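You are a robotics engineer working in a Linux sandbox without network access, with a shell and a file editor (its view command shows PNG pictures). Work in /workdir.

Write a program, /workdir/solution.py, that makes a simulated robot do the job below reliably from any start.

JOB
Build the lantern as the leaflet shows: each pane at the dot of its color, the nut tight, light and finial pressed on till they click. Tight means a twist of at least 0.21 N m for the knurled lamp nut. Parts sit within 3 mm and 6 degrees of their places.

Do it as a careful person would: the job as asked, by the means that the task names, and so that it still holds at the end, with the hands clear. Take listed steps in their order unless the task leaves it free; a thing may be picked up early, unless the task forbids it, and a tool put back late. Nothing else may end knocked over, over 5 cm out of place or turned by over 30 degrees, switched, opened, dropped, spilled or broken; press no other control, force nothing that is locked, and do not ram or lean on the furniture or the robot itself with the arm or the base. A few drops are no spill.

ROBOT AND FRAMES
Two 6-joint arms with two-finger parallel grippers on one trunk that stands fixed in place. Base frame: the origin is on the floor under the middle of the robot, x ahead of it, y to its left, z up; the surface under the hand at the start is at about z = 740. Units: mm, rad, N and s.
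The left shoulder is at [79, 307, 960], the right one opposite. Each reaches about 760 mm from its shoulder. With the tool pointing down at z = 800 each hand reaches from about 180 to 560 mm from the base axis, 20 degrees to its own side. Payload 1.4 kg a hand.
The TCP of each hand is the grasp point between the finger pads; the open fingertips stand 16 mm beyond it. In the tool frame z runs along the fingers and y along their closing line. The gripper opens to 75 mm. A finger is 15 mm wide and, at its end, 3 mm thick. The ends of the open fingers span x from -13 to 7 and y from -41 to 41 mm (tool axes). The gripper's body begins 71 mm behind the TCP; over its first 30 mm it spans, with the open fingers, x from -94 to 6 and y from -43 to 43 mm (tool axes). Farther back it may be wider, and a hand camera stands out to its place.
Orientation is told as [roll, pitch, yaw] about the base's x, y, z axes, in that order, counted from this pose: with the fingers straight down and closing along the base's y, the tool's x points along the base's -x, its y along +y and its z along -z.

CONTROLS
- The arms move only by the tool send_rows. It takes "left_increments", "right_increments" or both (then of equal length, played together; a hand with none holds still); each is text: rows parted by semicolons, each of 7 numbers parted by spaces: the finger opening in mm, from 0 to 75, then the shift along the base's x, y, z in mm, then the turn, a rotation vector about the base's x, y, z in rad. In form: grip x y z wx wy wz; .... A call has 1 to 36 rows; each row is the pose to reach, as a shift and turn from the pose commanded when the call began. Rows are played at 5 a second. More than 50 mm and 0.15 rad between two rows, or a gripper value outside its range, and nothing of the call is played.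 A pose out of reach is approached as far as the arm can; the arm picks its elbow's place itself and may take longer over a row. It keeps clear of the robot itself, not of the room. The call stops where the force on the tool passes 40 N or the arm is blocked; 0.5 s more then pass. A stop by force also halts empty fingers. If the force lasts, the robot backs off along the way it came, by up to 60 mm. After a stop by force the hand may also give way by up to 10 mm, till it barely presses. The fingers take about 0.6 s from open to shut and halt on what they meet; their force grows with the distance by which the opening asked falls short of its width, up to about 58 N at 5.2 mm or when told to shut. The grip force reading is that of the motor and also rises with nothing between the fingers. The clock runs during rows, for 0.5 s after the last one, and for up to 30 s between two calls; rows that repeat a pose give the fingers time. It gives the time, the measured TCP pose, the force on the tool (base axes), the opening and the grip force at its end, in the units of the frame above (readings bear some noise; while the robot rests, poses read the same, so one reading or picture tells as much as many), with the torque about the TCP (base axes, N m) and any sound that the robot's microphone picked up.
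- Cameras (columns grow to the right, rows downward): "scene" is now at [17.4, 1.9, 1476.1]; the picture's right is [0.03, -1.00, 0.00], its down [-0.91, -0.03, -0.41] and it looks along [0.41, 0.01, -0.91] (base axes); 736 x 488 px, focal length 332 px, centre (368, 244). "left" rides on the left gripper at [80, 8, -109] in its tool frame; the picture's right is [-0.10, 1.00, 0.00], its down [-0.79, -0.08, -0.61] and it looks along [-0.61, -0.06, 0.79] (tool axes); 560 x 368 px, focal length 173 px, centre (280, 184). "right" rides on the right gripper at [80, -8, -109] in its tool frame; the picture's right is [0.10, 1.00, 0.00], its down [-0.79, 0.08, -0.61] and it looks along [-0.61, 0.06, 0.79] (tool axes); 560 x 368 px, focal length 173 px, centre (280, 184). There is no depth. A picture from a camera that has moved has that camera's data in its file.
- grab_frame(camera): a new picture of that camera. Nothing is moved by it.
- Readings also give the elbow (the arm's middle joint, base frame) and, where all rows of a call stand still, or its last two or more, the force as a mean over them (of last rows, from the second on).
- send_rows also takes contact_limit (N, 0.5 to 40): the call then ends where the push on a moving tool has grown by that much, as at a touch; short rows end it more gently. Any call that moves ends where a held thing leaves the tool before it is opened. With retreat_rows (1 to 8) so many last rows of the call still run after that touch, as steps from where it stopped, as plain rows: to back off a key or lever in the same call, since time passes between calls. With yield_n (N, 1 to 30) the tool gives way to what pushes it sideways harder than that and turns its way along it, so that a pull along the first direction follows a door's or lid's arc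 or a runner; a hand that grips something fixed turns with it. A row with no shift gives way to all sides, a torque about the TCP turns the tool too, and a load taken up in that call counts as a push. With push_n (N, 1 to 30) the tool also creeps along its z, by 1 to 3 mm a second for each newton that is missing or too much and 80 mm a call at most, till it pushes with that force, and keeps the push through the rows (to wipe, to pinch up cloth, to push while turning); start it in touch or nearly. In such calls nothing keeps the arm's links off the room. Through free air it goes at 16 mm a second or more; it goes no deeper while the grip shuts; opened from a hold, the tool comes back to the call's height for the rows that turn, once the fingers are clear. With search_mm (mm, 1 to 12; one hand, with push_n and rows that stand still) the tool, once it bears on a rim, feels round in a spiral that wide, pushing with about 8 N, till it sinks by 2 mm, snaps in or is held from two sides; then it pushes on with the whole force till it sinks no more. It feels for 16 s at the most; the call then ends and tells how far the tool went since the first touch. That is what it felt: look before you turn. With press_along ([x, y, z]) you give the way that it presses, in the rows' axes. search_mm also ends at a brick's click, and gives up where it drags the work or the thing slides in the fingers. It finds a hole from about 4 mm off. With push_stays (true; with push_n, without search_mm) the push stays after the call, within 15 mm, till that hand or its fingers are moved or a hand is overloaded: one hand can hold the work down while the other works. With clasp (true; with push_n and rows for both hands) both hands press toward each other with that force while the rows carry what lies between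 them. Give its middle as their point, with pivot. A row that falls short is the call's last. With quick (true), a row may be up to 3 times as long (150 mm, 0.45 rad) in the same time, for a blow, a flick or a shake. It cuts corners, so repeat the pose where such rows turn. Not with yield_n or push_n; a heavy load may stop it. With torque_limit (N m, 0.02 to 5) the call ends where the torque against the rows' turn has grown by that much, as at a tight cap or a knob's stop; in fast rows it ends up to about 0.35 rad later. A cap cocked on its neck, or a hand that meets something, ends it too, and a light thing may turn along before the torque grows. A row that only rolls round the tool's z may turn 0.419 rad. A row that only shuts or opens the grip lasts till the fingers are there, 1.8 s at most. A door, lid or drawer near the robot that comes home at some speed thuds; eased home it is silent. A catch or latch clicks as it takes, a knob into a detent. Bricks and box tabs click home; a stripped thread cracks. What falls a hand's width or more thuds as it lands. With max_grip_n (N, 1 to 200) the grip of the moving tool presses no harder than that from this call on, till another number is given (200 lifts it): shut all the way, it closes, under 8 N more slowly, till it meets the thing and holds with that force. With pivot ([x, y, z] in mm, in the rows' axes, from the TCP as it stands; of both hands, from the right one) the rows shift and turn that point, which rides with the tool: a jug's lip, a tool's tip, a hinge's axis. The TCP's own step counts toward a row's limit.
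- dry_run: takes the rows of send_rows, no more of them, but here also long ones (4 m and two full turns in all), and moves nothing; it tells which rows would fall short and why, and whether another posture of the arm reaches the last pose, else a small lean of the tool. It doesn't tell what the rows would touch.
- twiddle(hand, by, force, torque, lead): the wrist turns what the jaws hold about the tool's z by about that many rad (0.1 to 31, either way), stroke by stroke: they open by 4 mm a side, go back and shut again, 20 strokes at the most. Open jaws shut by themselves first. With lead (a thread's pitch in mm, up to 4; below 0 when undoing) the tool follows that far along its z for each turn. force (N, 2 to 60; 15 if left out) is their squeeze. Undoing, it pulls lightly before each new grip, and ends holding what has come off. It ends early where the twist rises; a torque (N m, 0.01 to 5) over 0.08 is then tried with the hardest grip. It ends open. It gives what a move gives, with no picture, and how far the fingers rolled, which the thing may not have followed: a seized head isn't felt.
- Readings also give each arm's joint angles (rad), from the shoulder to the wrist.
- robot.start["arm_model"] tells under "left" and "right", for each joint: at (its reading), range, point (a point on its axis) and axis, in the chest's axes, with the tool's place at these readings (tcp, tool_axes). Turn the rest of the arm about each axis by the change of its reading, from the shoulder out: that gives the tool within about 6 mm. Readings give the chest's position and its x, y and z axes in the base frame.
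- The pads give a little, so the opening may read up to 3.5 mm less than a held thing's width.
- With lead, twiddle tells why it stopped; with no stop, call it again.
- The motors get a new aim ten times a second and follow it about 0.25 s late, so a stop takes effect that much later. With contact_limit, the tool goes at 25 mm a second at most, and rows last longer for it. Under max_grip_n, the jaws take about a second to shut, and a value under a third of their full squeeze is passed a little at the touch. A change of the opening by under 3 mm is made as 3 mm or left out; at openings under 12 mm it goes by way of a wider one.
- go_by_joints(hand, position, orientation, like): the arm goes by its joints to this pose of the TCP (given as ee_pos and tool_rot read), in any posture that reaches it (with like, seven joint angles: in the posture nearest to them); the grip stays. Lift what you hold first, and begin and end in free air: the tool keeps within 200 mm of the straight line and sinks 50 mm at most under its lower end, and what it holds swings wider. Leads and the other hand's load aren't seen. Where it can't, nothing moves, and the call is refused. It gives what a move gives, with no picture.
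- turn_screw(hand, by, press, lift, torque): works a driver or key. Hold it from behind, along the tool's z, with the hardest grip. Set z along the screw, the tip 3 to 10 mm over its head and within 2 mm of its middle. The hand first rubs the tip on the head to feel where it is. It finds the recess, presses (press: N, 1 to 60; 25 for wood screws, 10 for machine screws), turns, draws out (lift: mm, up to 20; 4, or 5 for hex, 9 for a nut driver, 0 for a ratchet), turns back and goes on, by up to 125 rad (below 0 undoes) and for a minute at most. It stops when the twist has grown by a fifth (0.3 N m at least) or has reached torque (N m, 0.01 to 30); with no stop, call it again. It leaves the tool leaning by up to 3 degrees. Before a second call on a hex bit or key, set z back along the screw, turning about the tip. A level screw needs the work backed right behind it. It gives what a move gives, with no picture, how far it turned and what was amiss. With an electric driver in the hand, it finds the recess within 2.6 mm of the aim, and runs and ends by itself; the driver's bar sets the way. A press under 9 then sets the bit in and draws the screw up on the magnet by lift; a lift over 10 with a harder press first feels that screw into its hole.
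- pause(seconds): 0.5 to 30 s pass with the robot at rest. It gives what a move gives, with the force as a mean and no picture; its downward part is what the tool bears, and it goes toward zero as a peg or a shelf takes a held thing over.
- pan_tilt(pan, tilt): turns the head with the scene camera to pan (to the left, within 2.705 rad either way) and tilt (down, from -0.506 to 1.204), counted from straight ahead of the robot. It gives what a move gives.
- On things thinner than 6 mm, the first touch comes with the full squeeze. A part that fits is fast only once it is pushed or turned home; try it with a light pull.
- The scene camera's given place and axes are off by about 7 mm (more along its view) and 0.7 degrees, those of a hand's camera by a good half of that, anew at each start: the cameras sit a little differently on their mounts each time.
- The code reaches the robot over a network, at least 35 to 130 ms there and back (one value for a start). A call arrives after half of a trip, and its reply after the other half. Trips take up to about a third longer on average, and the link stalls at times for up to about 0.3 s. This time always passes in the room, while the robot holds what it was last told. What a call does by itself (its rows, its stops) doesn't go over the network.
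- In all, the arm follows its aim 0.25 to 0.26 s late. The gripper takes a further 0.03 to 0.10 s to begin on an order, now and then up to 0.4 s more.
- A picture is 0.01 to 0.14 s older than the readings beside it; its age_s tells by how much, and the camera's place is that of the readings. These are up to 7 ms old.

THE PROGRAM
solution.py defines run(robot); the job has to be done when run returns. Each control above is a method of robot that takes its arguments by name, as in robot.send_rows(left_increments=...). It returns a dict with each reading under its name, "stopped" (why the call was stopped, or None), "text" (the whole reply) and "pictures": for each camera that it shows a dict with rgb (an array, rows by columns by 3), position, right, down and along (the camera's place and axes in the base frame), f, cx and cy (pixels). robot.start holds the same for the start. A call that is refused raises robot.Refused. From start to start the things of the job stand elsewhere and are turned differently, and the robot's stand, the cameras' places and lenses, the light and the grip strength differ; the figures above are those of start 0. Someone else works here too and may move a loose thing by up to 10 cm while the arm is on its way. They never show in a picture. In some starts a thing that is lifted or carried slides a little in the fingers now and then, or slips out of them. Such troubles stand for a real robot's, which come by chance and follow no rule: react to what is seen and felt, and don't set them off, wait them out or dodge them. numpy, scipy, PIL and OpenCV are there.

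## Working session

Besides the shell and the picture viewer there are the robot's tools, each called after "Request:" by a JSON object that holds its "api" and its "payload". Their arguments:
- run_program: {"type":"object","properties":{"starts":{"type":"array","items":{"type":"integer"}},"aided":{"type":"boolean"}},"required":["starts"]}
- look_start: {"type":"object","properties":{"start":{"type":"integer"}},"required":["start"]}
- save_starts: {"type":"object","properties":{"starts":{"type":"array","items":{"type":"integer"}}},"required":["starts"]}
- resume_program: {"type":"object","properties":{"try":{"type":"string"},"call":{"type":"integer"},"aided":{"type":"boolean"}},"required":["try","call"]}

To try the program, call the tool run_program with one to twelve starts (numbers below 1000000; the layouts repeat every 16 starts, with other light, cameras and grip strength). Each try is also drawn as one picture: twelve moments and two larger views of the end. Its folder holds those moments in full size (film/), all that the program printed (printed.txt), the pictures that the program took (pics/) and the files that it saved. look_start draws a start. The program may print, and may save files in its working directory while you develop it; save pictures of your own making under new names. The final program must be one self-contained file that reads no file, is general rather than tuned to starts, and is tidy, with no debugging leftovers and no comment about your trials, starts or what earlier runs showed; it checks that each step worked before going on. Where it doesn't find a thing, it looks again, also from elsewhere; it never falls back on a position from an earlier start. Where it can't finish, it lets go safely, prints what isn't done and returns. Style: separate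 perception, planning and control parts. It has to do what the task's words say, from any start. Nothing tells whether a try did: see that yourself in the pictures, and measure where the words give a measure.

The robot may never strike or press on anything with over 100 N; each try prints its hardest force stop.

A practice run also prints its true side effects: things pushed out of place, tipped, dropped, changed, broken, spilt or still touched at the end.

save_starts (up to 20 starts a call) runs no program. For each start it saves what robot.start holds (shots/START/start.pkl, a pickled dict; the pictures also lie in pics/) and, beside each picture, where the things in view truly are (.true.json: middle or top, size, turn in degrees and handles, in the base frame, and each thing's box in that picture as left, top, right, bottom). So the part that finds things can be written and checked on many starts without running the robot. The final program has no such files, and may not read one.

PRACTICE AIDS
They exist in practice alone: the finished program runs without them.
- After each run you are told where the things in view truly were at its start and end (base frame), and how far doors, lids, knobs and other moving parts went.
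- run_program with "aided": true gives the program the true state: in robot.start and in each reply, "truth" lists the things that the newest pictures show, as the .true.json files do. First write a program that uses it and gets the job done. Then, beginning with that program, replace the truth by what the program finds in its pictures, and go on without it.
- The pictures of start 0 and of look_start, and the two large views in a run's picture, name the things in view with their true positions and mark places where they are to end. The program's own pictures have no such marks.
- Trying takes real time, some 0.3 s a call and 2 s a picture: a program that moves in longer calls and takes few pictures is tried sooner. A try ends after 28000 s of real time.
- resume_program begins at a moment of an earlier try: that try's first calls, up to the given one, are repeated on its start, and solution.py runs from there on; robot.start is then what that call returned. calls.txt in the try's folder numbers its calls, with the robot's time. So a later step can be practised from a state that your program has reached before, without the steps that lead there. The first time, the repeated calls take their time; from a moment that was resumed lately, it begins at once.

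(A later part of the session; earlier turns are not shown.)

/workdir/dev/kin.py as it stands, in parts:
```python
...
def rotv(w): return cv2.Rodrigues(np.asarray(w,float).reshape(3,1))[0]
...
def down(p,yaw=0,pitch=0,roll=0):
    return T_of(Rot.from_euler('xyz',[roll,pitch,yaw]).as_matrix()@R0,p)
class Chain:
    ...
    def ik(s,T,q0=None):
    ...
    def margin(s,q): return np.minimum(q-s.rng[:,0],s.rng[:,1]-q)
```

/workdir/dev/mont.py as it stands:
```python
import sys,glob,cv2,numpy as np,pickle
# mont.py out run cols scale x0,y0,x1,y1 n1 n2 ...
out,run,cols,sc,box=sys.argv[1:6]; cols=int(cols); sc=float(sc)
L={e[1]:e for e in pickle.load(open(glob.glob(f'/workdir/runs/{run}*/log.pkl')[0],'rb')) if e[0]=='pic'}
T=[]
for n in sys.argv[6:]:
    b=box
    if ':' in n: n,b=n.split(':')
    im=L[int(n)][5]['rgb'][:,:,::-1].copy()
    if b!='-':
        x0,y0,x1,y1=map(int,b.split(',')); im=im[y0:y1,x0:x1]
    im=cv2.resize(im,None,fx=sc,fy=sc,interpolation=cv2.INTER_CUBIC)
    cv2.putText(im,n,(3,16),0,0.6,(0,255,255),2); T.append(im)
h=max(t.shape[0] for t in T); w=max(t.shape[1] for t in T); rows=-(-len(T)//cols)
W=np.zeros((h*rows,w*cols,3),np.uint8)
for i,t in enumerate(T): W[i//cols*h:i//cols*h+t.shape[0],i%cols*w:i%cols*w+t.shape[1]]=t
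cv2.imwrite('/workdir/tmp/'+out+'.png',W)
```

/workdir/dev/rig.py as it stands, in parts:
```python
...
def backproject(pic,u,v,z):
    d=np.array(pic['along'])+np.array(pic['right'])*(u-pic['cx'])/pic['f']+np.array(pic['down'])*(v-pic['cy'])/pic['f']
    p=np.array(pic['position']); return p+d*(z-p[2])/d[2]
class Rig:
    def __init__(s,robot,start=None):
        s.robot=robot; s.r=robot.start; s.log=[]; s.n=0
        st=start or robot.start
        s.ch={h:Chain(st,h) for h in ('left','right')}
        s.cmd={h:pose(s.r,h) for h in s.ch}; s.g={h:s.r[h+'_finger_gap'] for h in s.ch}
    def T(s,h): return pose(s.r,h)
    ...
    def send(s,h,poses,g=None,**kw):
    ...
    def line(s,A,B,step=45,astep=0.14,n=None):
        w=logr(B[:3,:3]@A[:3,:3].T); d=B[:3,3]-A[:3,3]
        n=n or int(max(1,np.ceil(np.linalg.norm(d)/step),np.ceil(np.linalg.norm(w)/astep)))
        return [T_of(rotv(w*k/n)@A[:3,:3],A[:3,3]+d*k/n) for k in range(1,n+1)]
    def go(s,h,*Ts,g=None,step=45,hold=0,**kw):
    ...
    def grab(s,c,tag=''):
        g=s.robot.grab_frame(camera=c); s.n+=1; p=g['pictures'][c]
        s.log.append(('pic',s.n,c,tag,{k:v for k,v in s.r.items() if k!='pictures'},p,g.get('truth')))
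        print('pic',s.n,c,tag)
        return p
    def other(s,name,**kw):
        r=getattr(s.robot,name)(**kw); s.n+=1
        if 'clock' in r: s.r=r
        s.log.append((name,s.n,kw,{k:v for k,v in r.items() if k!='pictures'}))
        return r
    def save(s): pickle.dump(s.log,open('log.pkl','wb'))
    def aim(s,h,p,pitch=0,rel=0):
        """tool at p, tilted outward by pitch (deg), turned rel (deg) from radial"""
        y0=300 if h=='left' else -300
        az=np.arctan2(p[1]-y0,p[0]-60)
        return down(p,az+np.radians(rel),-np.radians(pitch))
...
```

View /workdir/tmp/a.png

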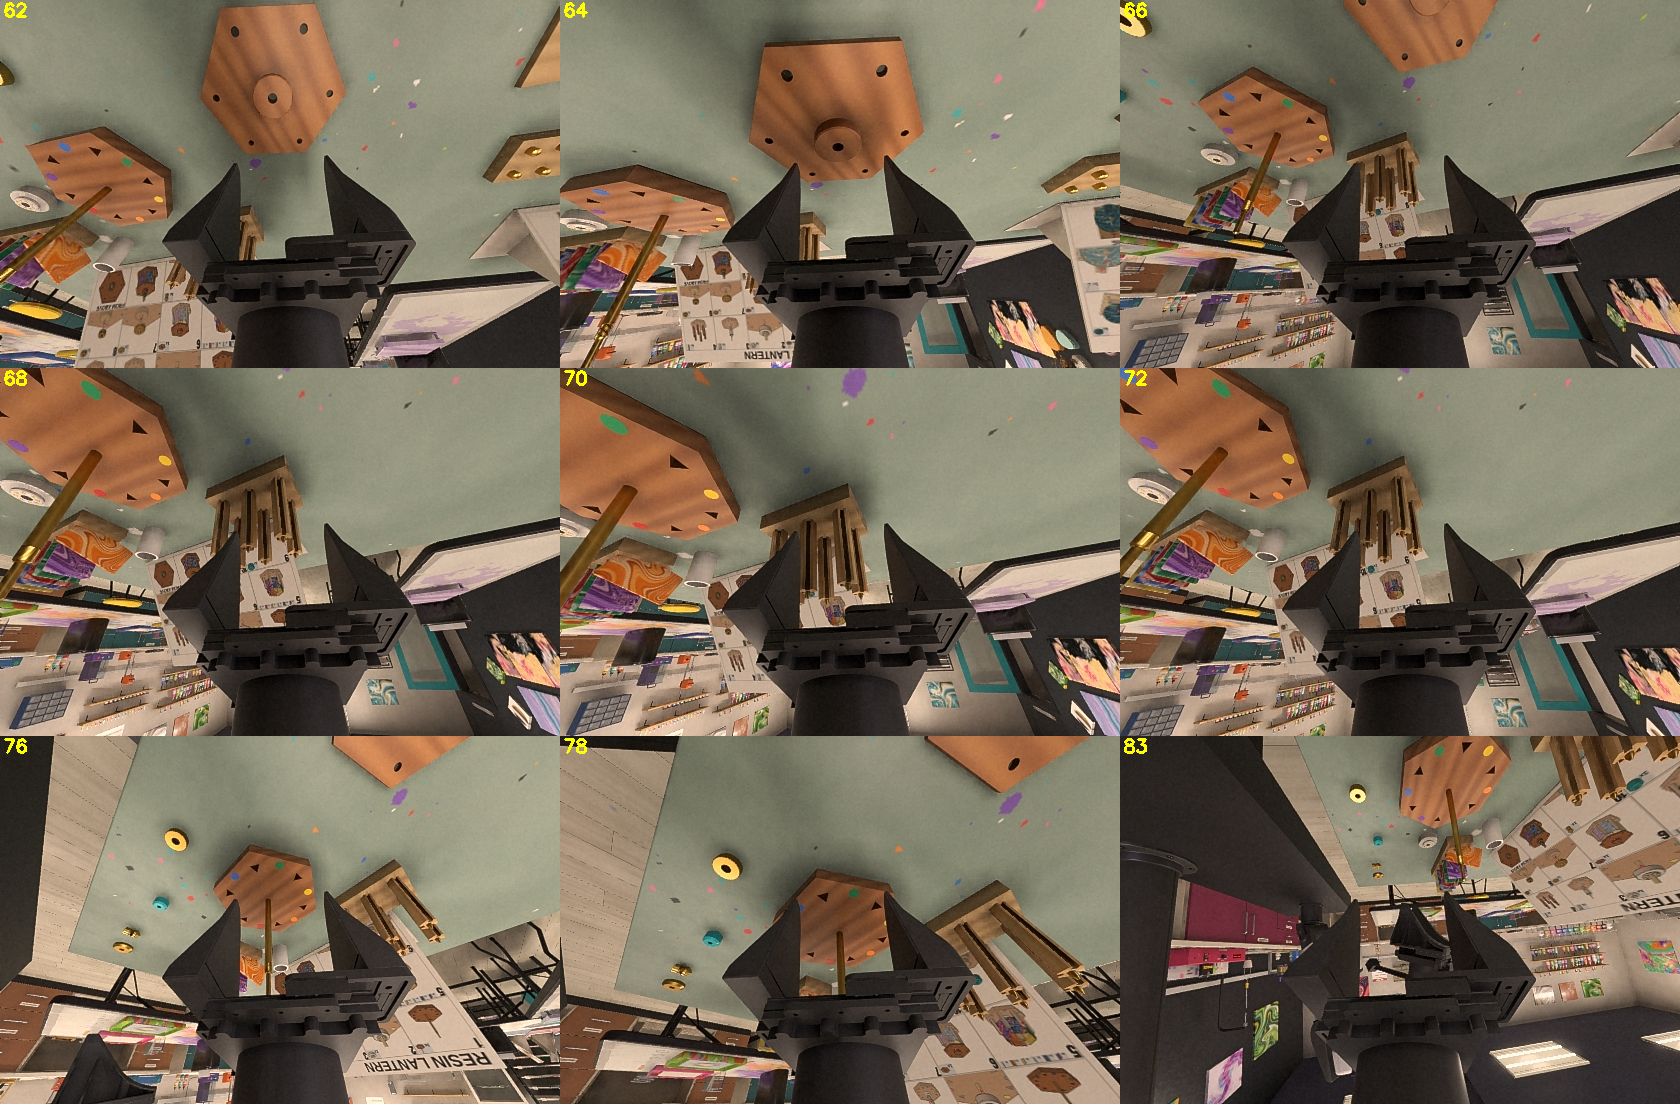

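View /workdir/tmp/b.png

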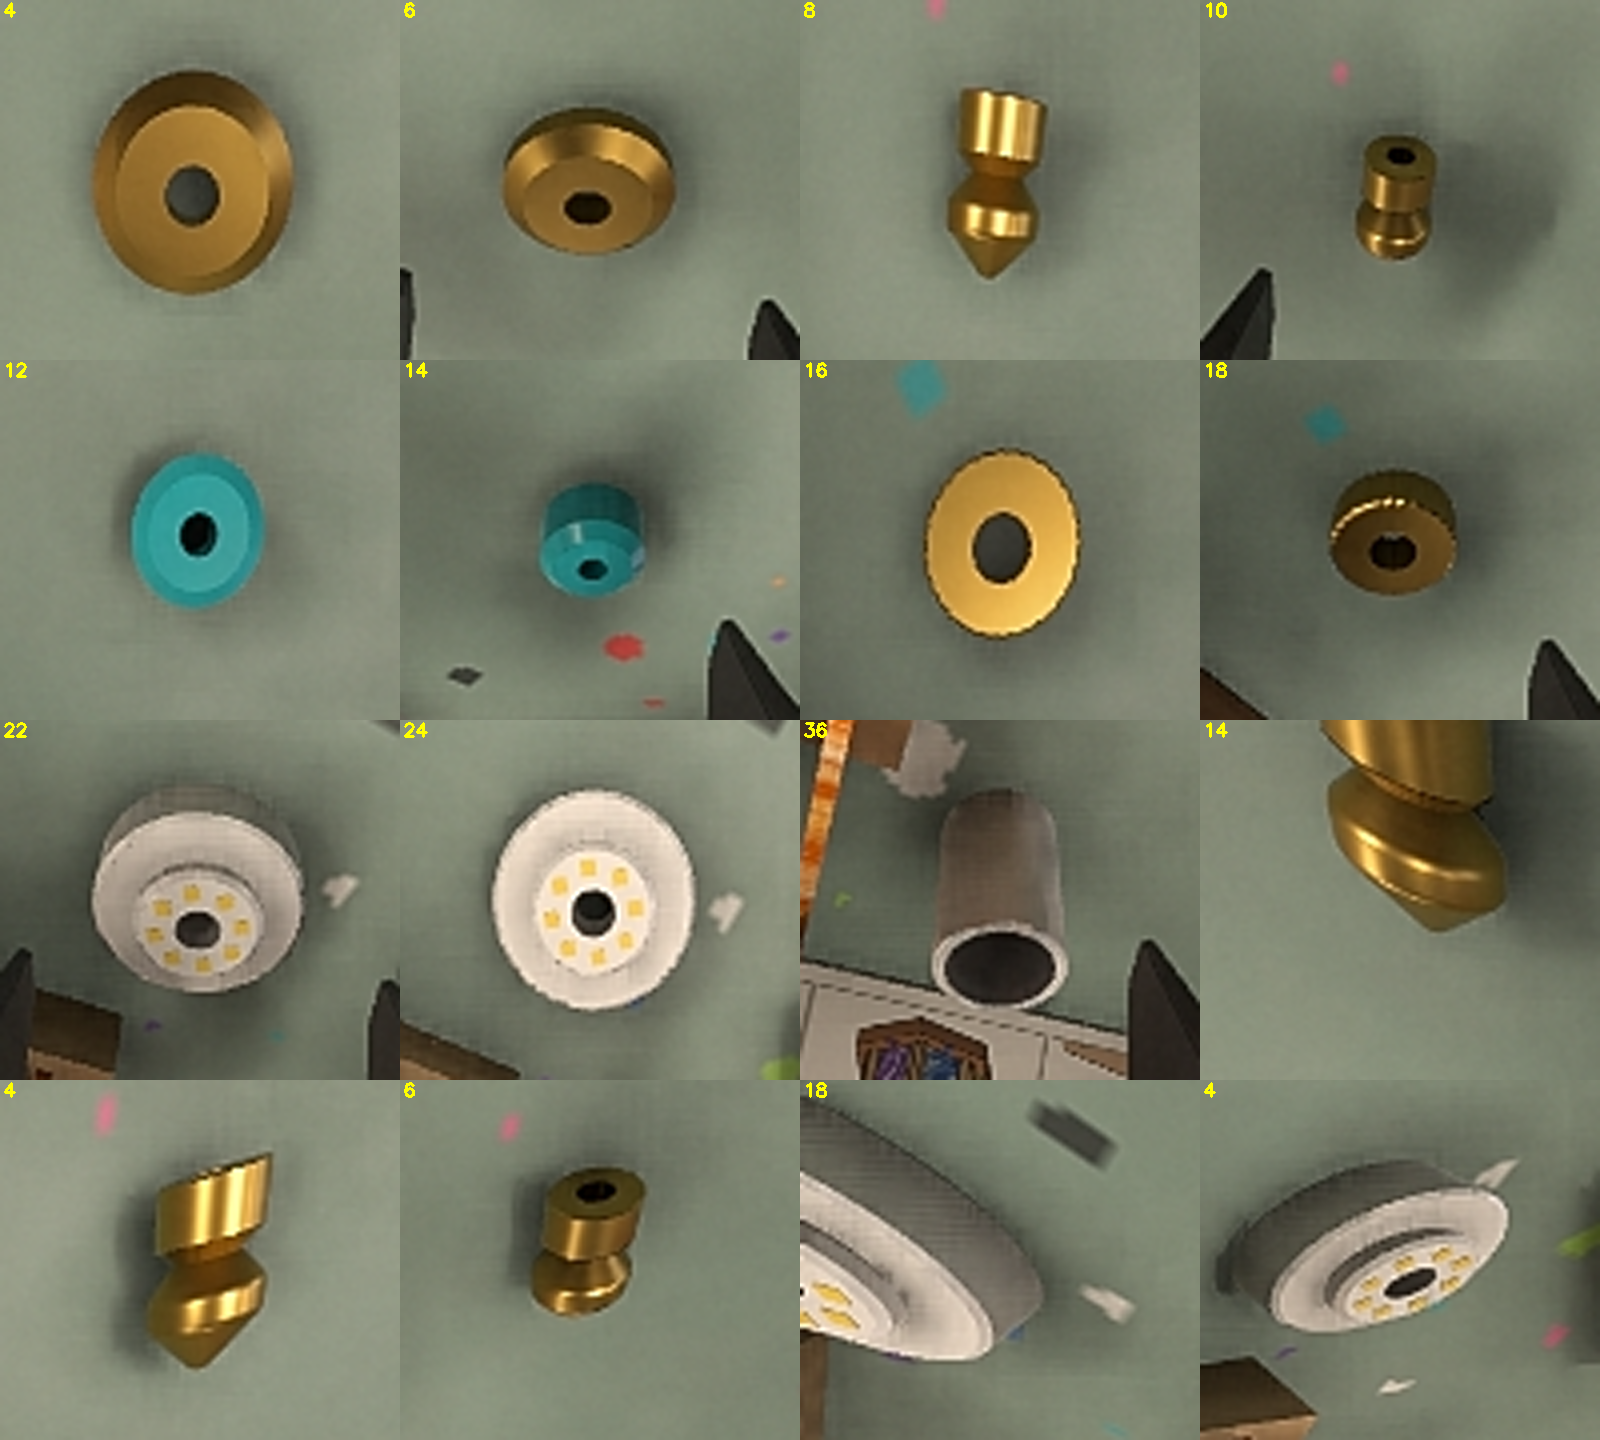

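```bash
cd /workdir; python3 dev/mont.py a 003_start5 3 3.5 - 40:405,0,560,110 83:400,0,560,110 78:380,170,540,290 36:370,150,530,280 70:190,110,330,260 28:410,150,560,260
python3 dev/mont.py b 003_start5 3 3.5 - 64:0,260,110,368 10:400,230,510,368 47:250,90,350,220 22:430,260,540,368 83:240,130,380,280 68:0,130,110,240
python3 - <<'EOF'
import pickle,cv2,numpy as np
L={e[1]:e for e in pickle.load(open('/workdir/runs/003_start5/log.pkl','rb')) if e[0]=='pic'}
im=L[43][5]['rgb'][0:215,230:550,::-1][::-1,::-1]
cv2.imwrite('/workdir/tmp/c.png',cv2.resize(im,None,fx=4.5,fy=4.5,interpolation=cv2.INTER_CUBIC))
EOF
```

```text
(no output)
```

View /workdir/tmp/a.png

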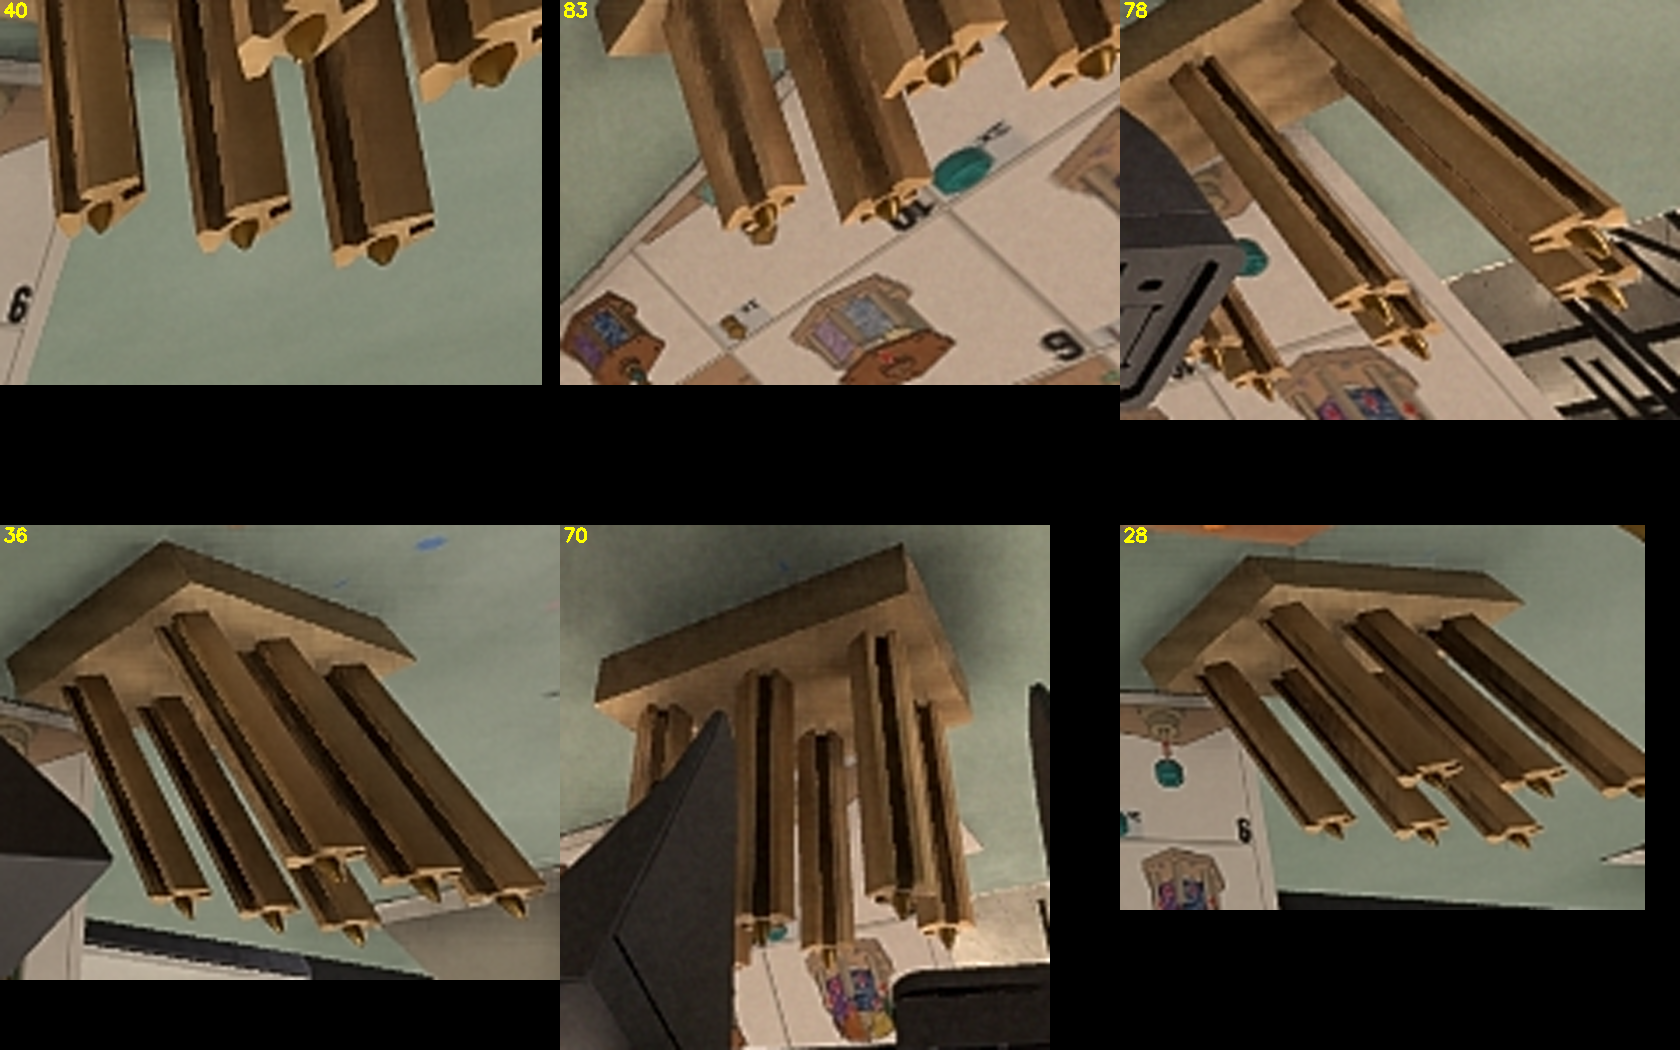

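View /workdir/tmp/b.png

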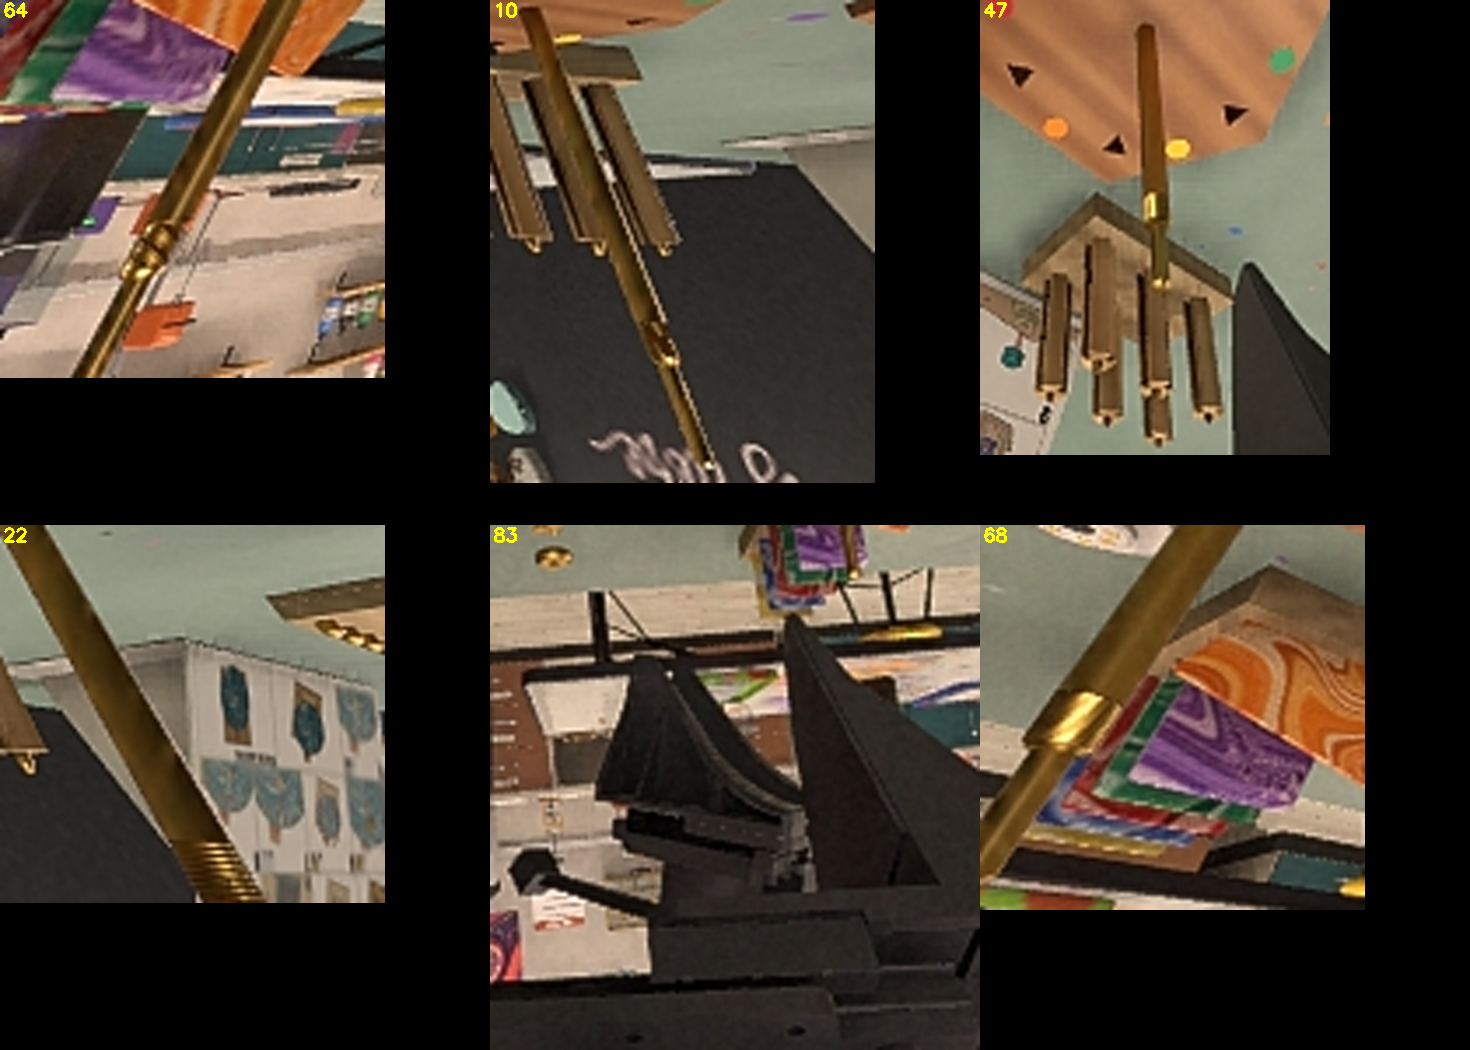

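View /workdir/tmp/c.png

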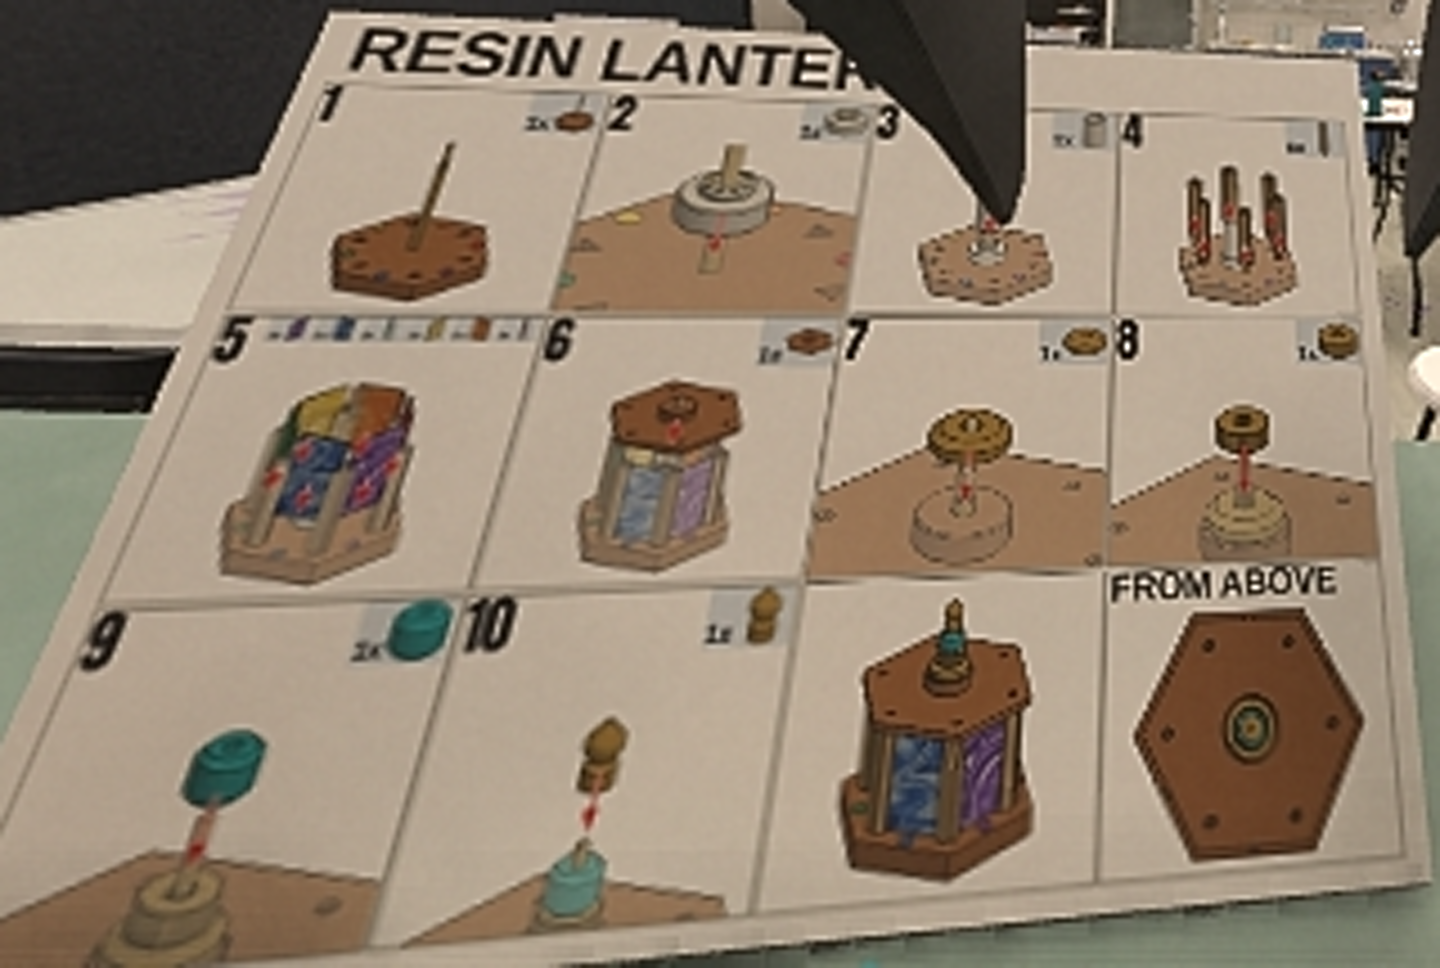

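```bash
cd /workdir; sed -i "s/s.g={h:s.r\[h+'_finger_gap'\] for h in s.ch}/s.g={h:min(75,s.r[h+'_finger_gap']) for h in s.ch}/" dev/rig.py
cat > solution.py <<'EOF'
import sys; sys.path.insert(0,'/workdir/dev')
from rig import *
BASEPX={362.7:(363,247),359.7:(393,201),320.5:(366,243),279.3:(348,243),356.6:(400,228),332.5:(372,237)}
def run(robot):
    t0=time.time()
    R=Rig(robot); sc=robot.start['pictures']['scene']
    try:
        base=backproject(sc,*BASEPX[sc['f']],758)
        if sc['f']==359.7: friction(R)
        elif sc['f']==332.5: gripper(R)
        else: calib(R,base)
    finally:
        R.save(); print('t',time.time()-t0,R.r['clock'])
def friction(R):
    h='right'
    rng=np.random.default_rng(0)
    A=R.aim(h,[400,-230,960],20)
    R.go(h,A)
    for k in range(3): R.send(h,[A]); 
    for ax in range(3):
        for d in [1,2,3,5,8,12,10,8,6,4,2,0,-3,-6,0]:
            B=A.copy(); B[ax,3]+=d; R.send(h,[B])
    for k in range(40):
        B=A.copy(); B[:3,3]+=rng.normal(size=3)*[15,15,10]; B[:3,:3]=rotv(rng.normal(size=3)*0.05)@A[:3,:3]
        R.go(h,B)
        if k%5==0: R.other('pause',seconds=1)
def gripper(R):
    R.go('left',R.aim('left',[290,300,1010],10))
    for p,yaw,g,pit in [([330,-20,1010],0,75,25),([330,-20,1010],0,10,25),([330,-20,1010],60,75,0),([330,-20,1010],90,30,0),([330,-20,1010],-40,75,0)]:
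        T=down(p,np.radians(yaw),-np.radians(pit))
        if R.go('right',T,g=g) is None:
            if R.go('right',down([280,-70,990],np.radians(yaw),-np.radians(pit)),g=g) is None: continue
        c=R.T('right')[:3,3]
        for dx,dz,pp in [(40,100,45),(-20,110,40),(40,20,55)]:
            if R.go('left',down(c+[dx,115,dz],np.radians(-75),-np.radians(pp)),hold=1) is not None: R.grab('left','grip')
        R.grab('scene','grip')
        R.go('left',down([330,200,1080],np.radians(-50),-np.radians(45)))
PTS=np.array([[x,y,z] for x in(-13,7) for y in(-41,0,41) for z in (16,)]+[[x,y,z] for x in(-94,-60,-30,0,15) for y in(-60,-30,0,30,60) for z in(-65,-100)]+[[x,y,-35] for x in (-40,-15,12) for y in (-50,-25,0,25,50)]+[[x,0,-112] for x in (20,50,80,95)]+[[-44,0,z] for z in(-130,-160,-190)],float)
def clear(T,base):
    P=PTS@T[:3,:3].T+T[:3,3]
    d=np.hypot(*(P[:,:2]-base[:2]).T)
    if np.any((d<45)&(P[:,2]<965)): return False
    if np.any((P[:,2]<830)): return False
    if np.any((P[:,2]<895)&(P[:,0]>base[0]-20)): return False
    if np.any((P[:,2]<925)&(P[:,0]<190)): return False
    return P[:,0].max()<560
def calib(R,base):
    rng=np.random.default_rng(int(base[0]))
    for h in ('right','left'):
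        o='left' if h=='right' else 'right'
        R.go(o,R.aim(o,[230,430 if o=='left' else -430,1000],0))
        R.go(h,R.aim(h,[300,200 if h=='left' else -200,1000],10))
        n=0
        for k in range(20000):
            p=base+[rng.uniform(-170,80),rng.uniform(-170,170),rng.uniform(90,290)]
            T=R.aim(h,p,rng.uniform(-5,60),rng.uniform(-70,70))
            T[:3,:3]=T[:3,:3]@rotv([rng.normal()*0.15,0,0])
            if not clear(T,base): continue
            cam=T[:3,3]+T[:3,:3]@[80,0,-109]; v=T[:3,:3].T@(base-cam)
            al=v@[-0.61,0,0.79]; uu=v[1]/al*173; vv=v@[-0.79,0,-0.61]/al*173
            if al<80 or abs(uu)>170 or vv<-135 or vv>-50 or np.linalg.norm(v)>300: continue
            q=R.q(h); ok=True
            for P in R.line(R.cmd[h],T,20):
                if not clear(P,base) and n>0: ok=False;break
                q,good=R.ch[h].ik(P,q)
                if not good or R.ch[h].margin(q).min()<0.06: ok=False;break
            if not ok: continue
            R.go(h,T,hold=1); R.grab(h,'cal'); n+=1
            if n%4==0:
                for j in range(2):
                    B=T.copy(); B[:3,3]+=rng.normal(size=3)*7; B[:3,:3]=rotv(rng.normal(size=3)*0.03)@T[:3,:3]
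                    R.go(h,B); R.grab(h,'cal')
                R.go(h,T)
            if n>=26: break
        T=R.cmd[h].copy(); T[2,3]=max(T[2,3],990); R.go(h,T)
EOF
```

```text
(no output)
```

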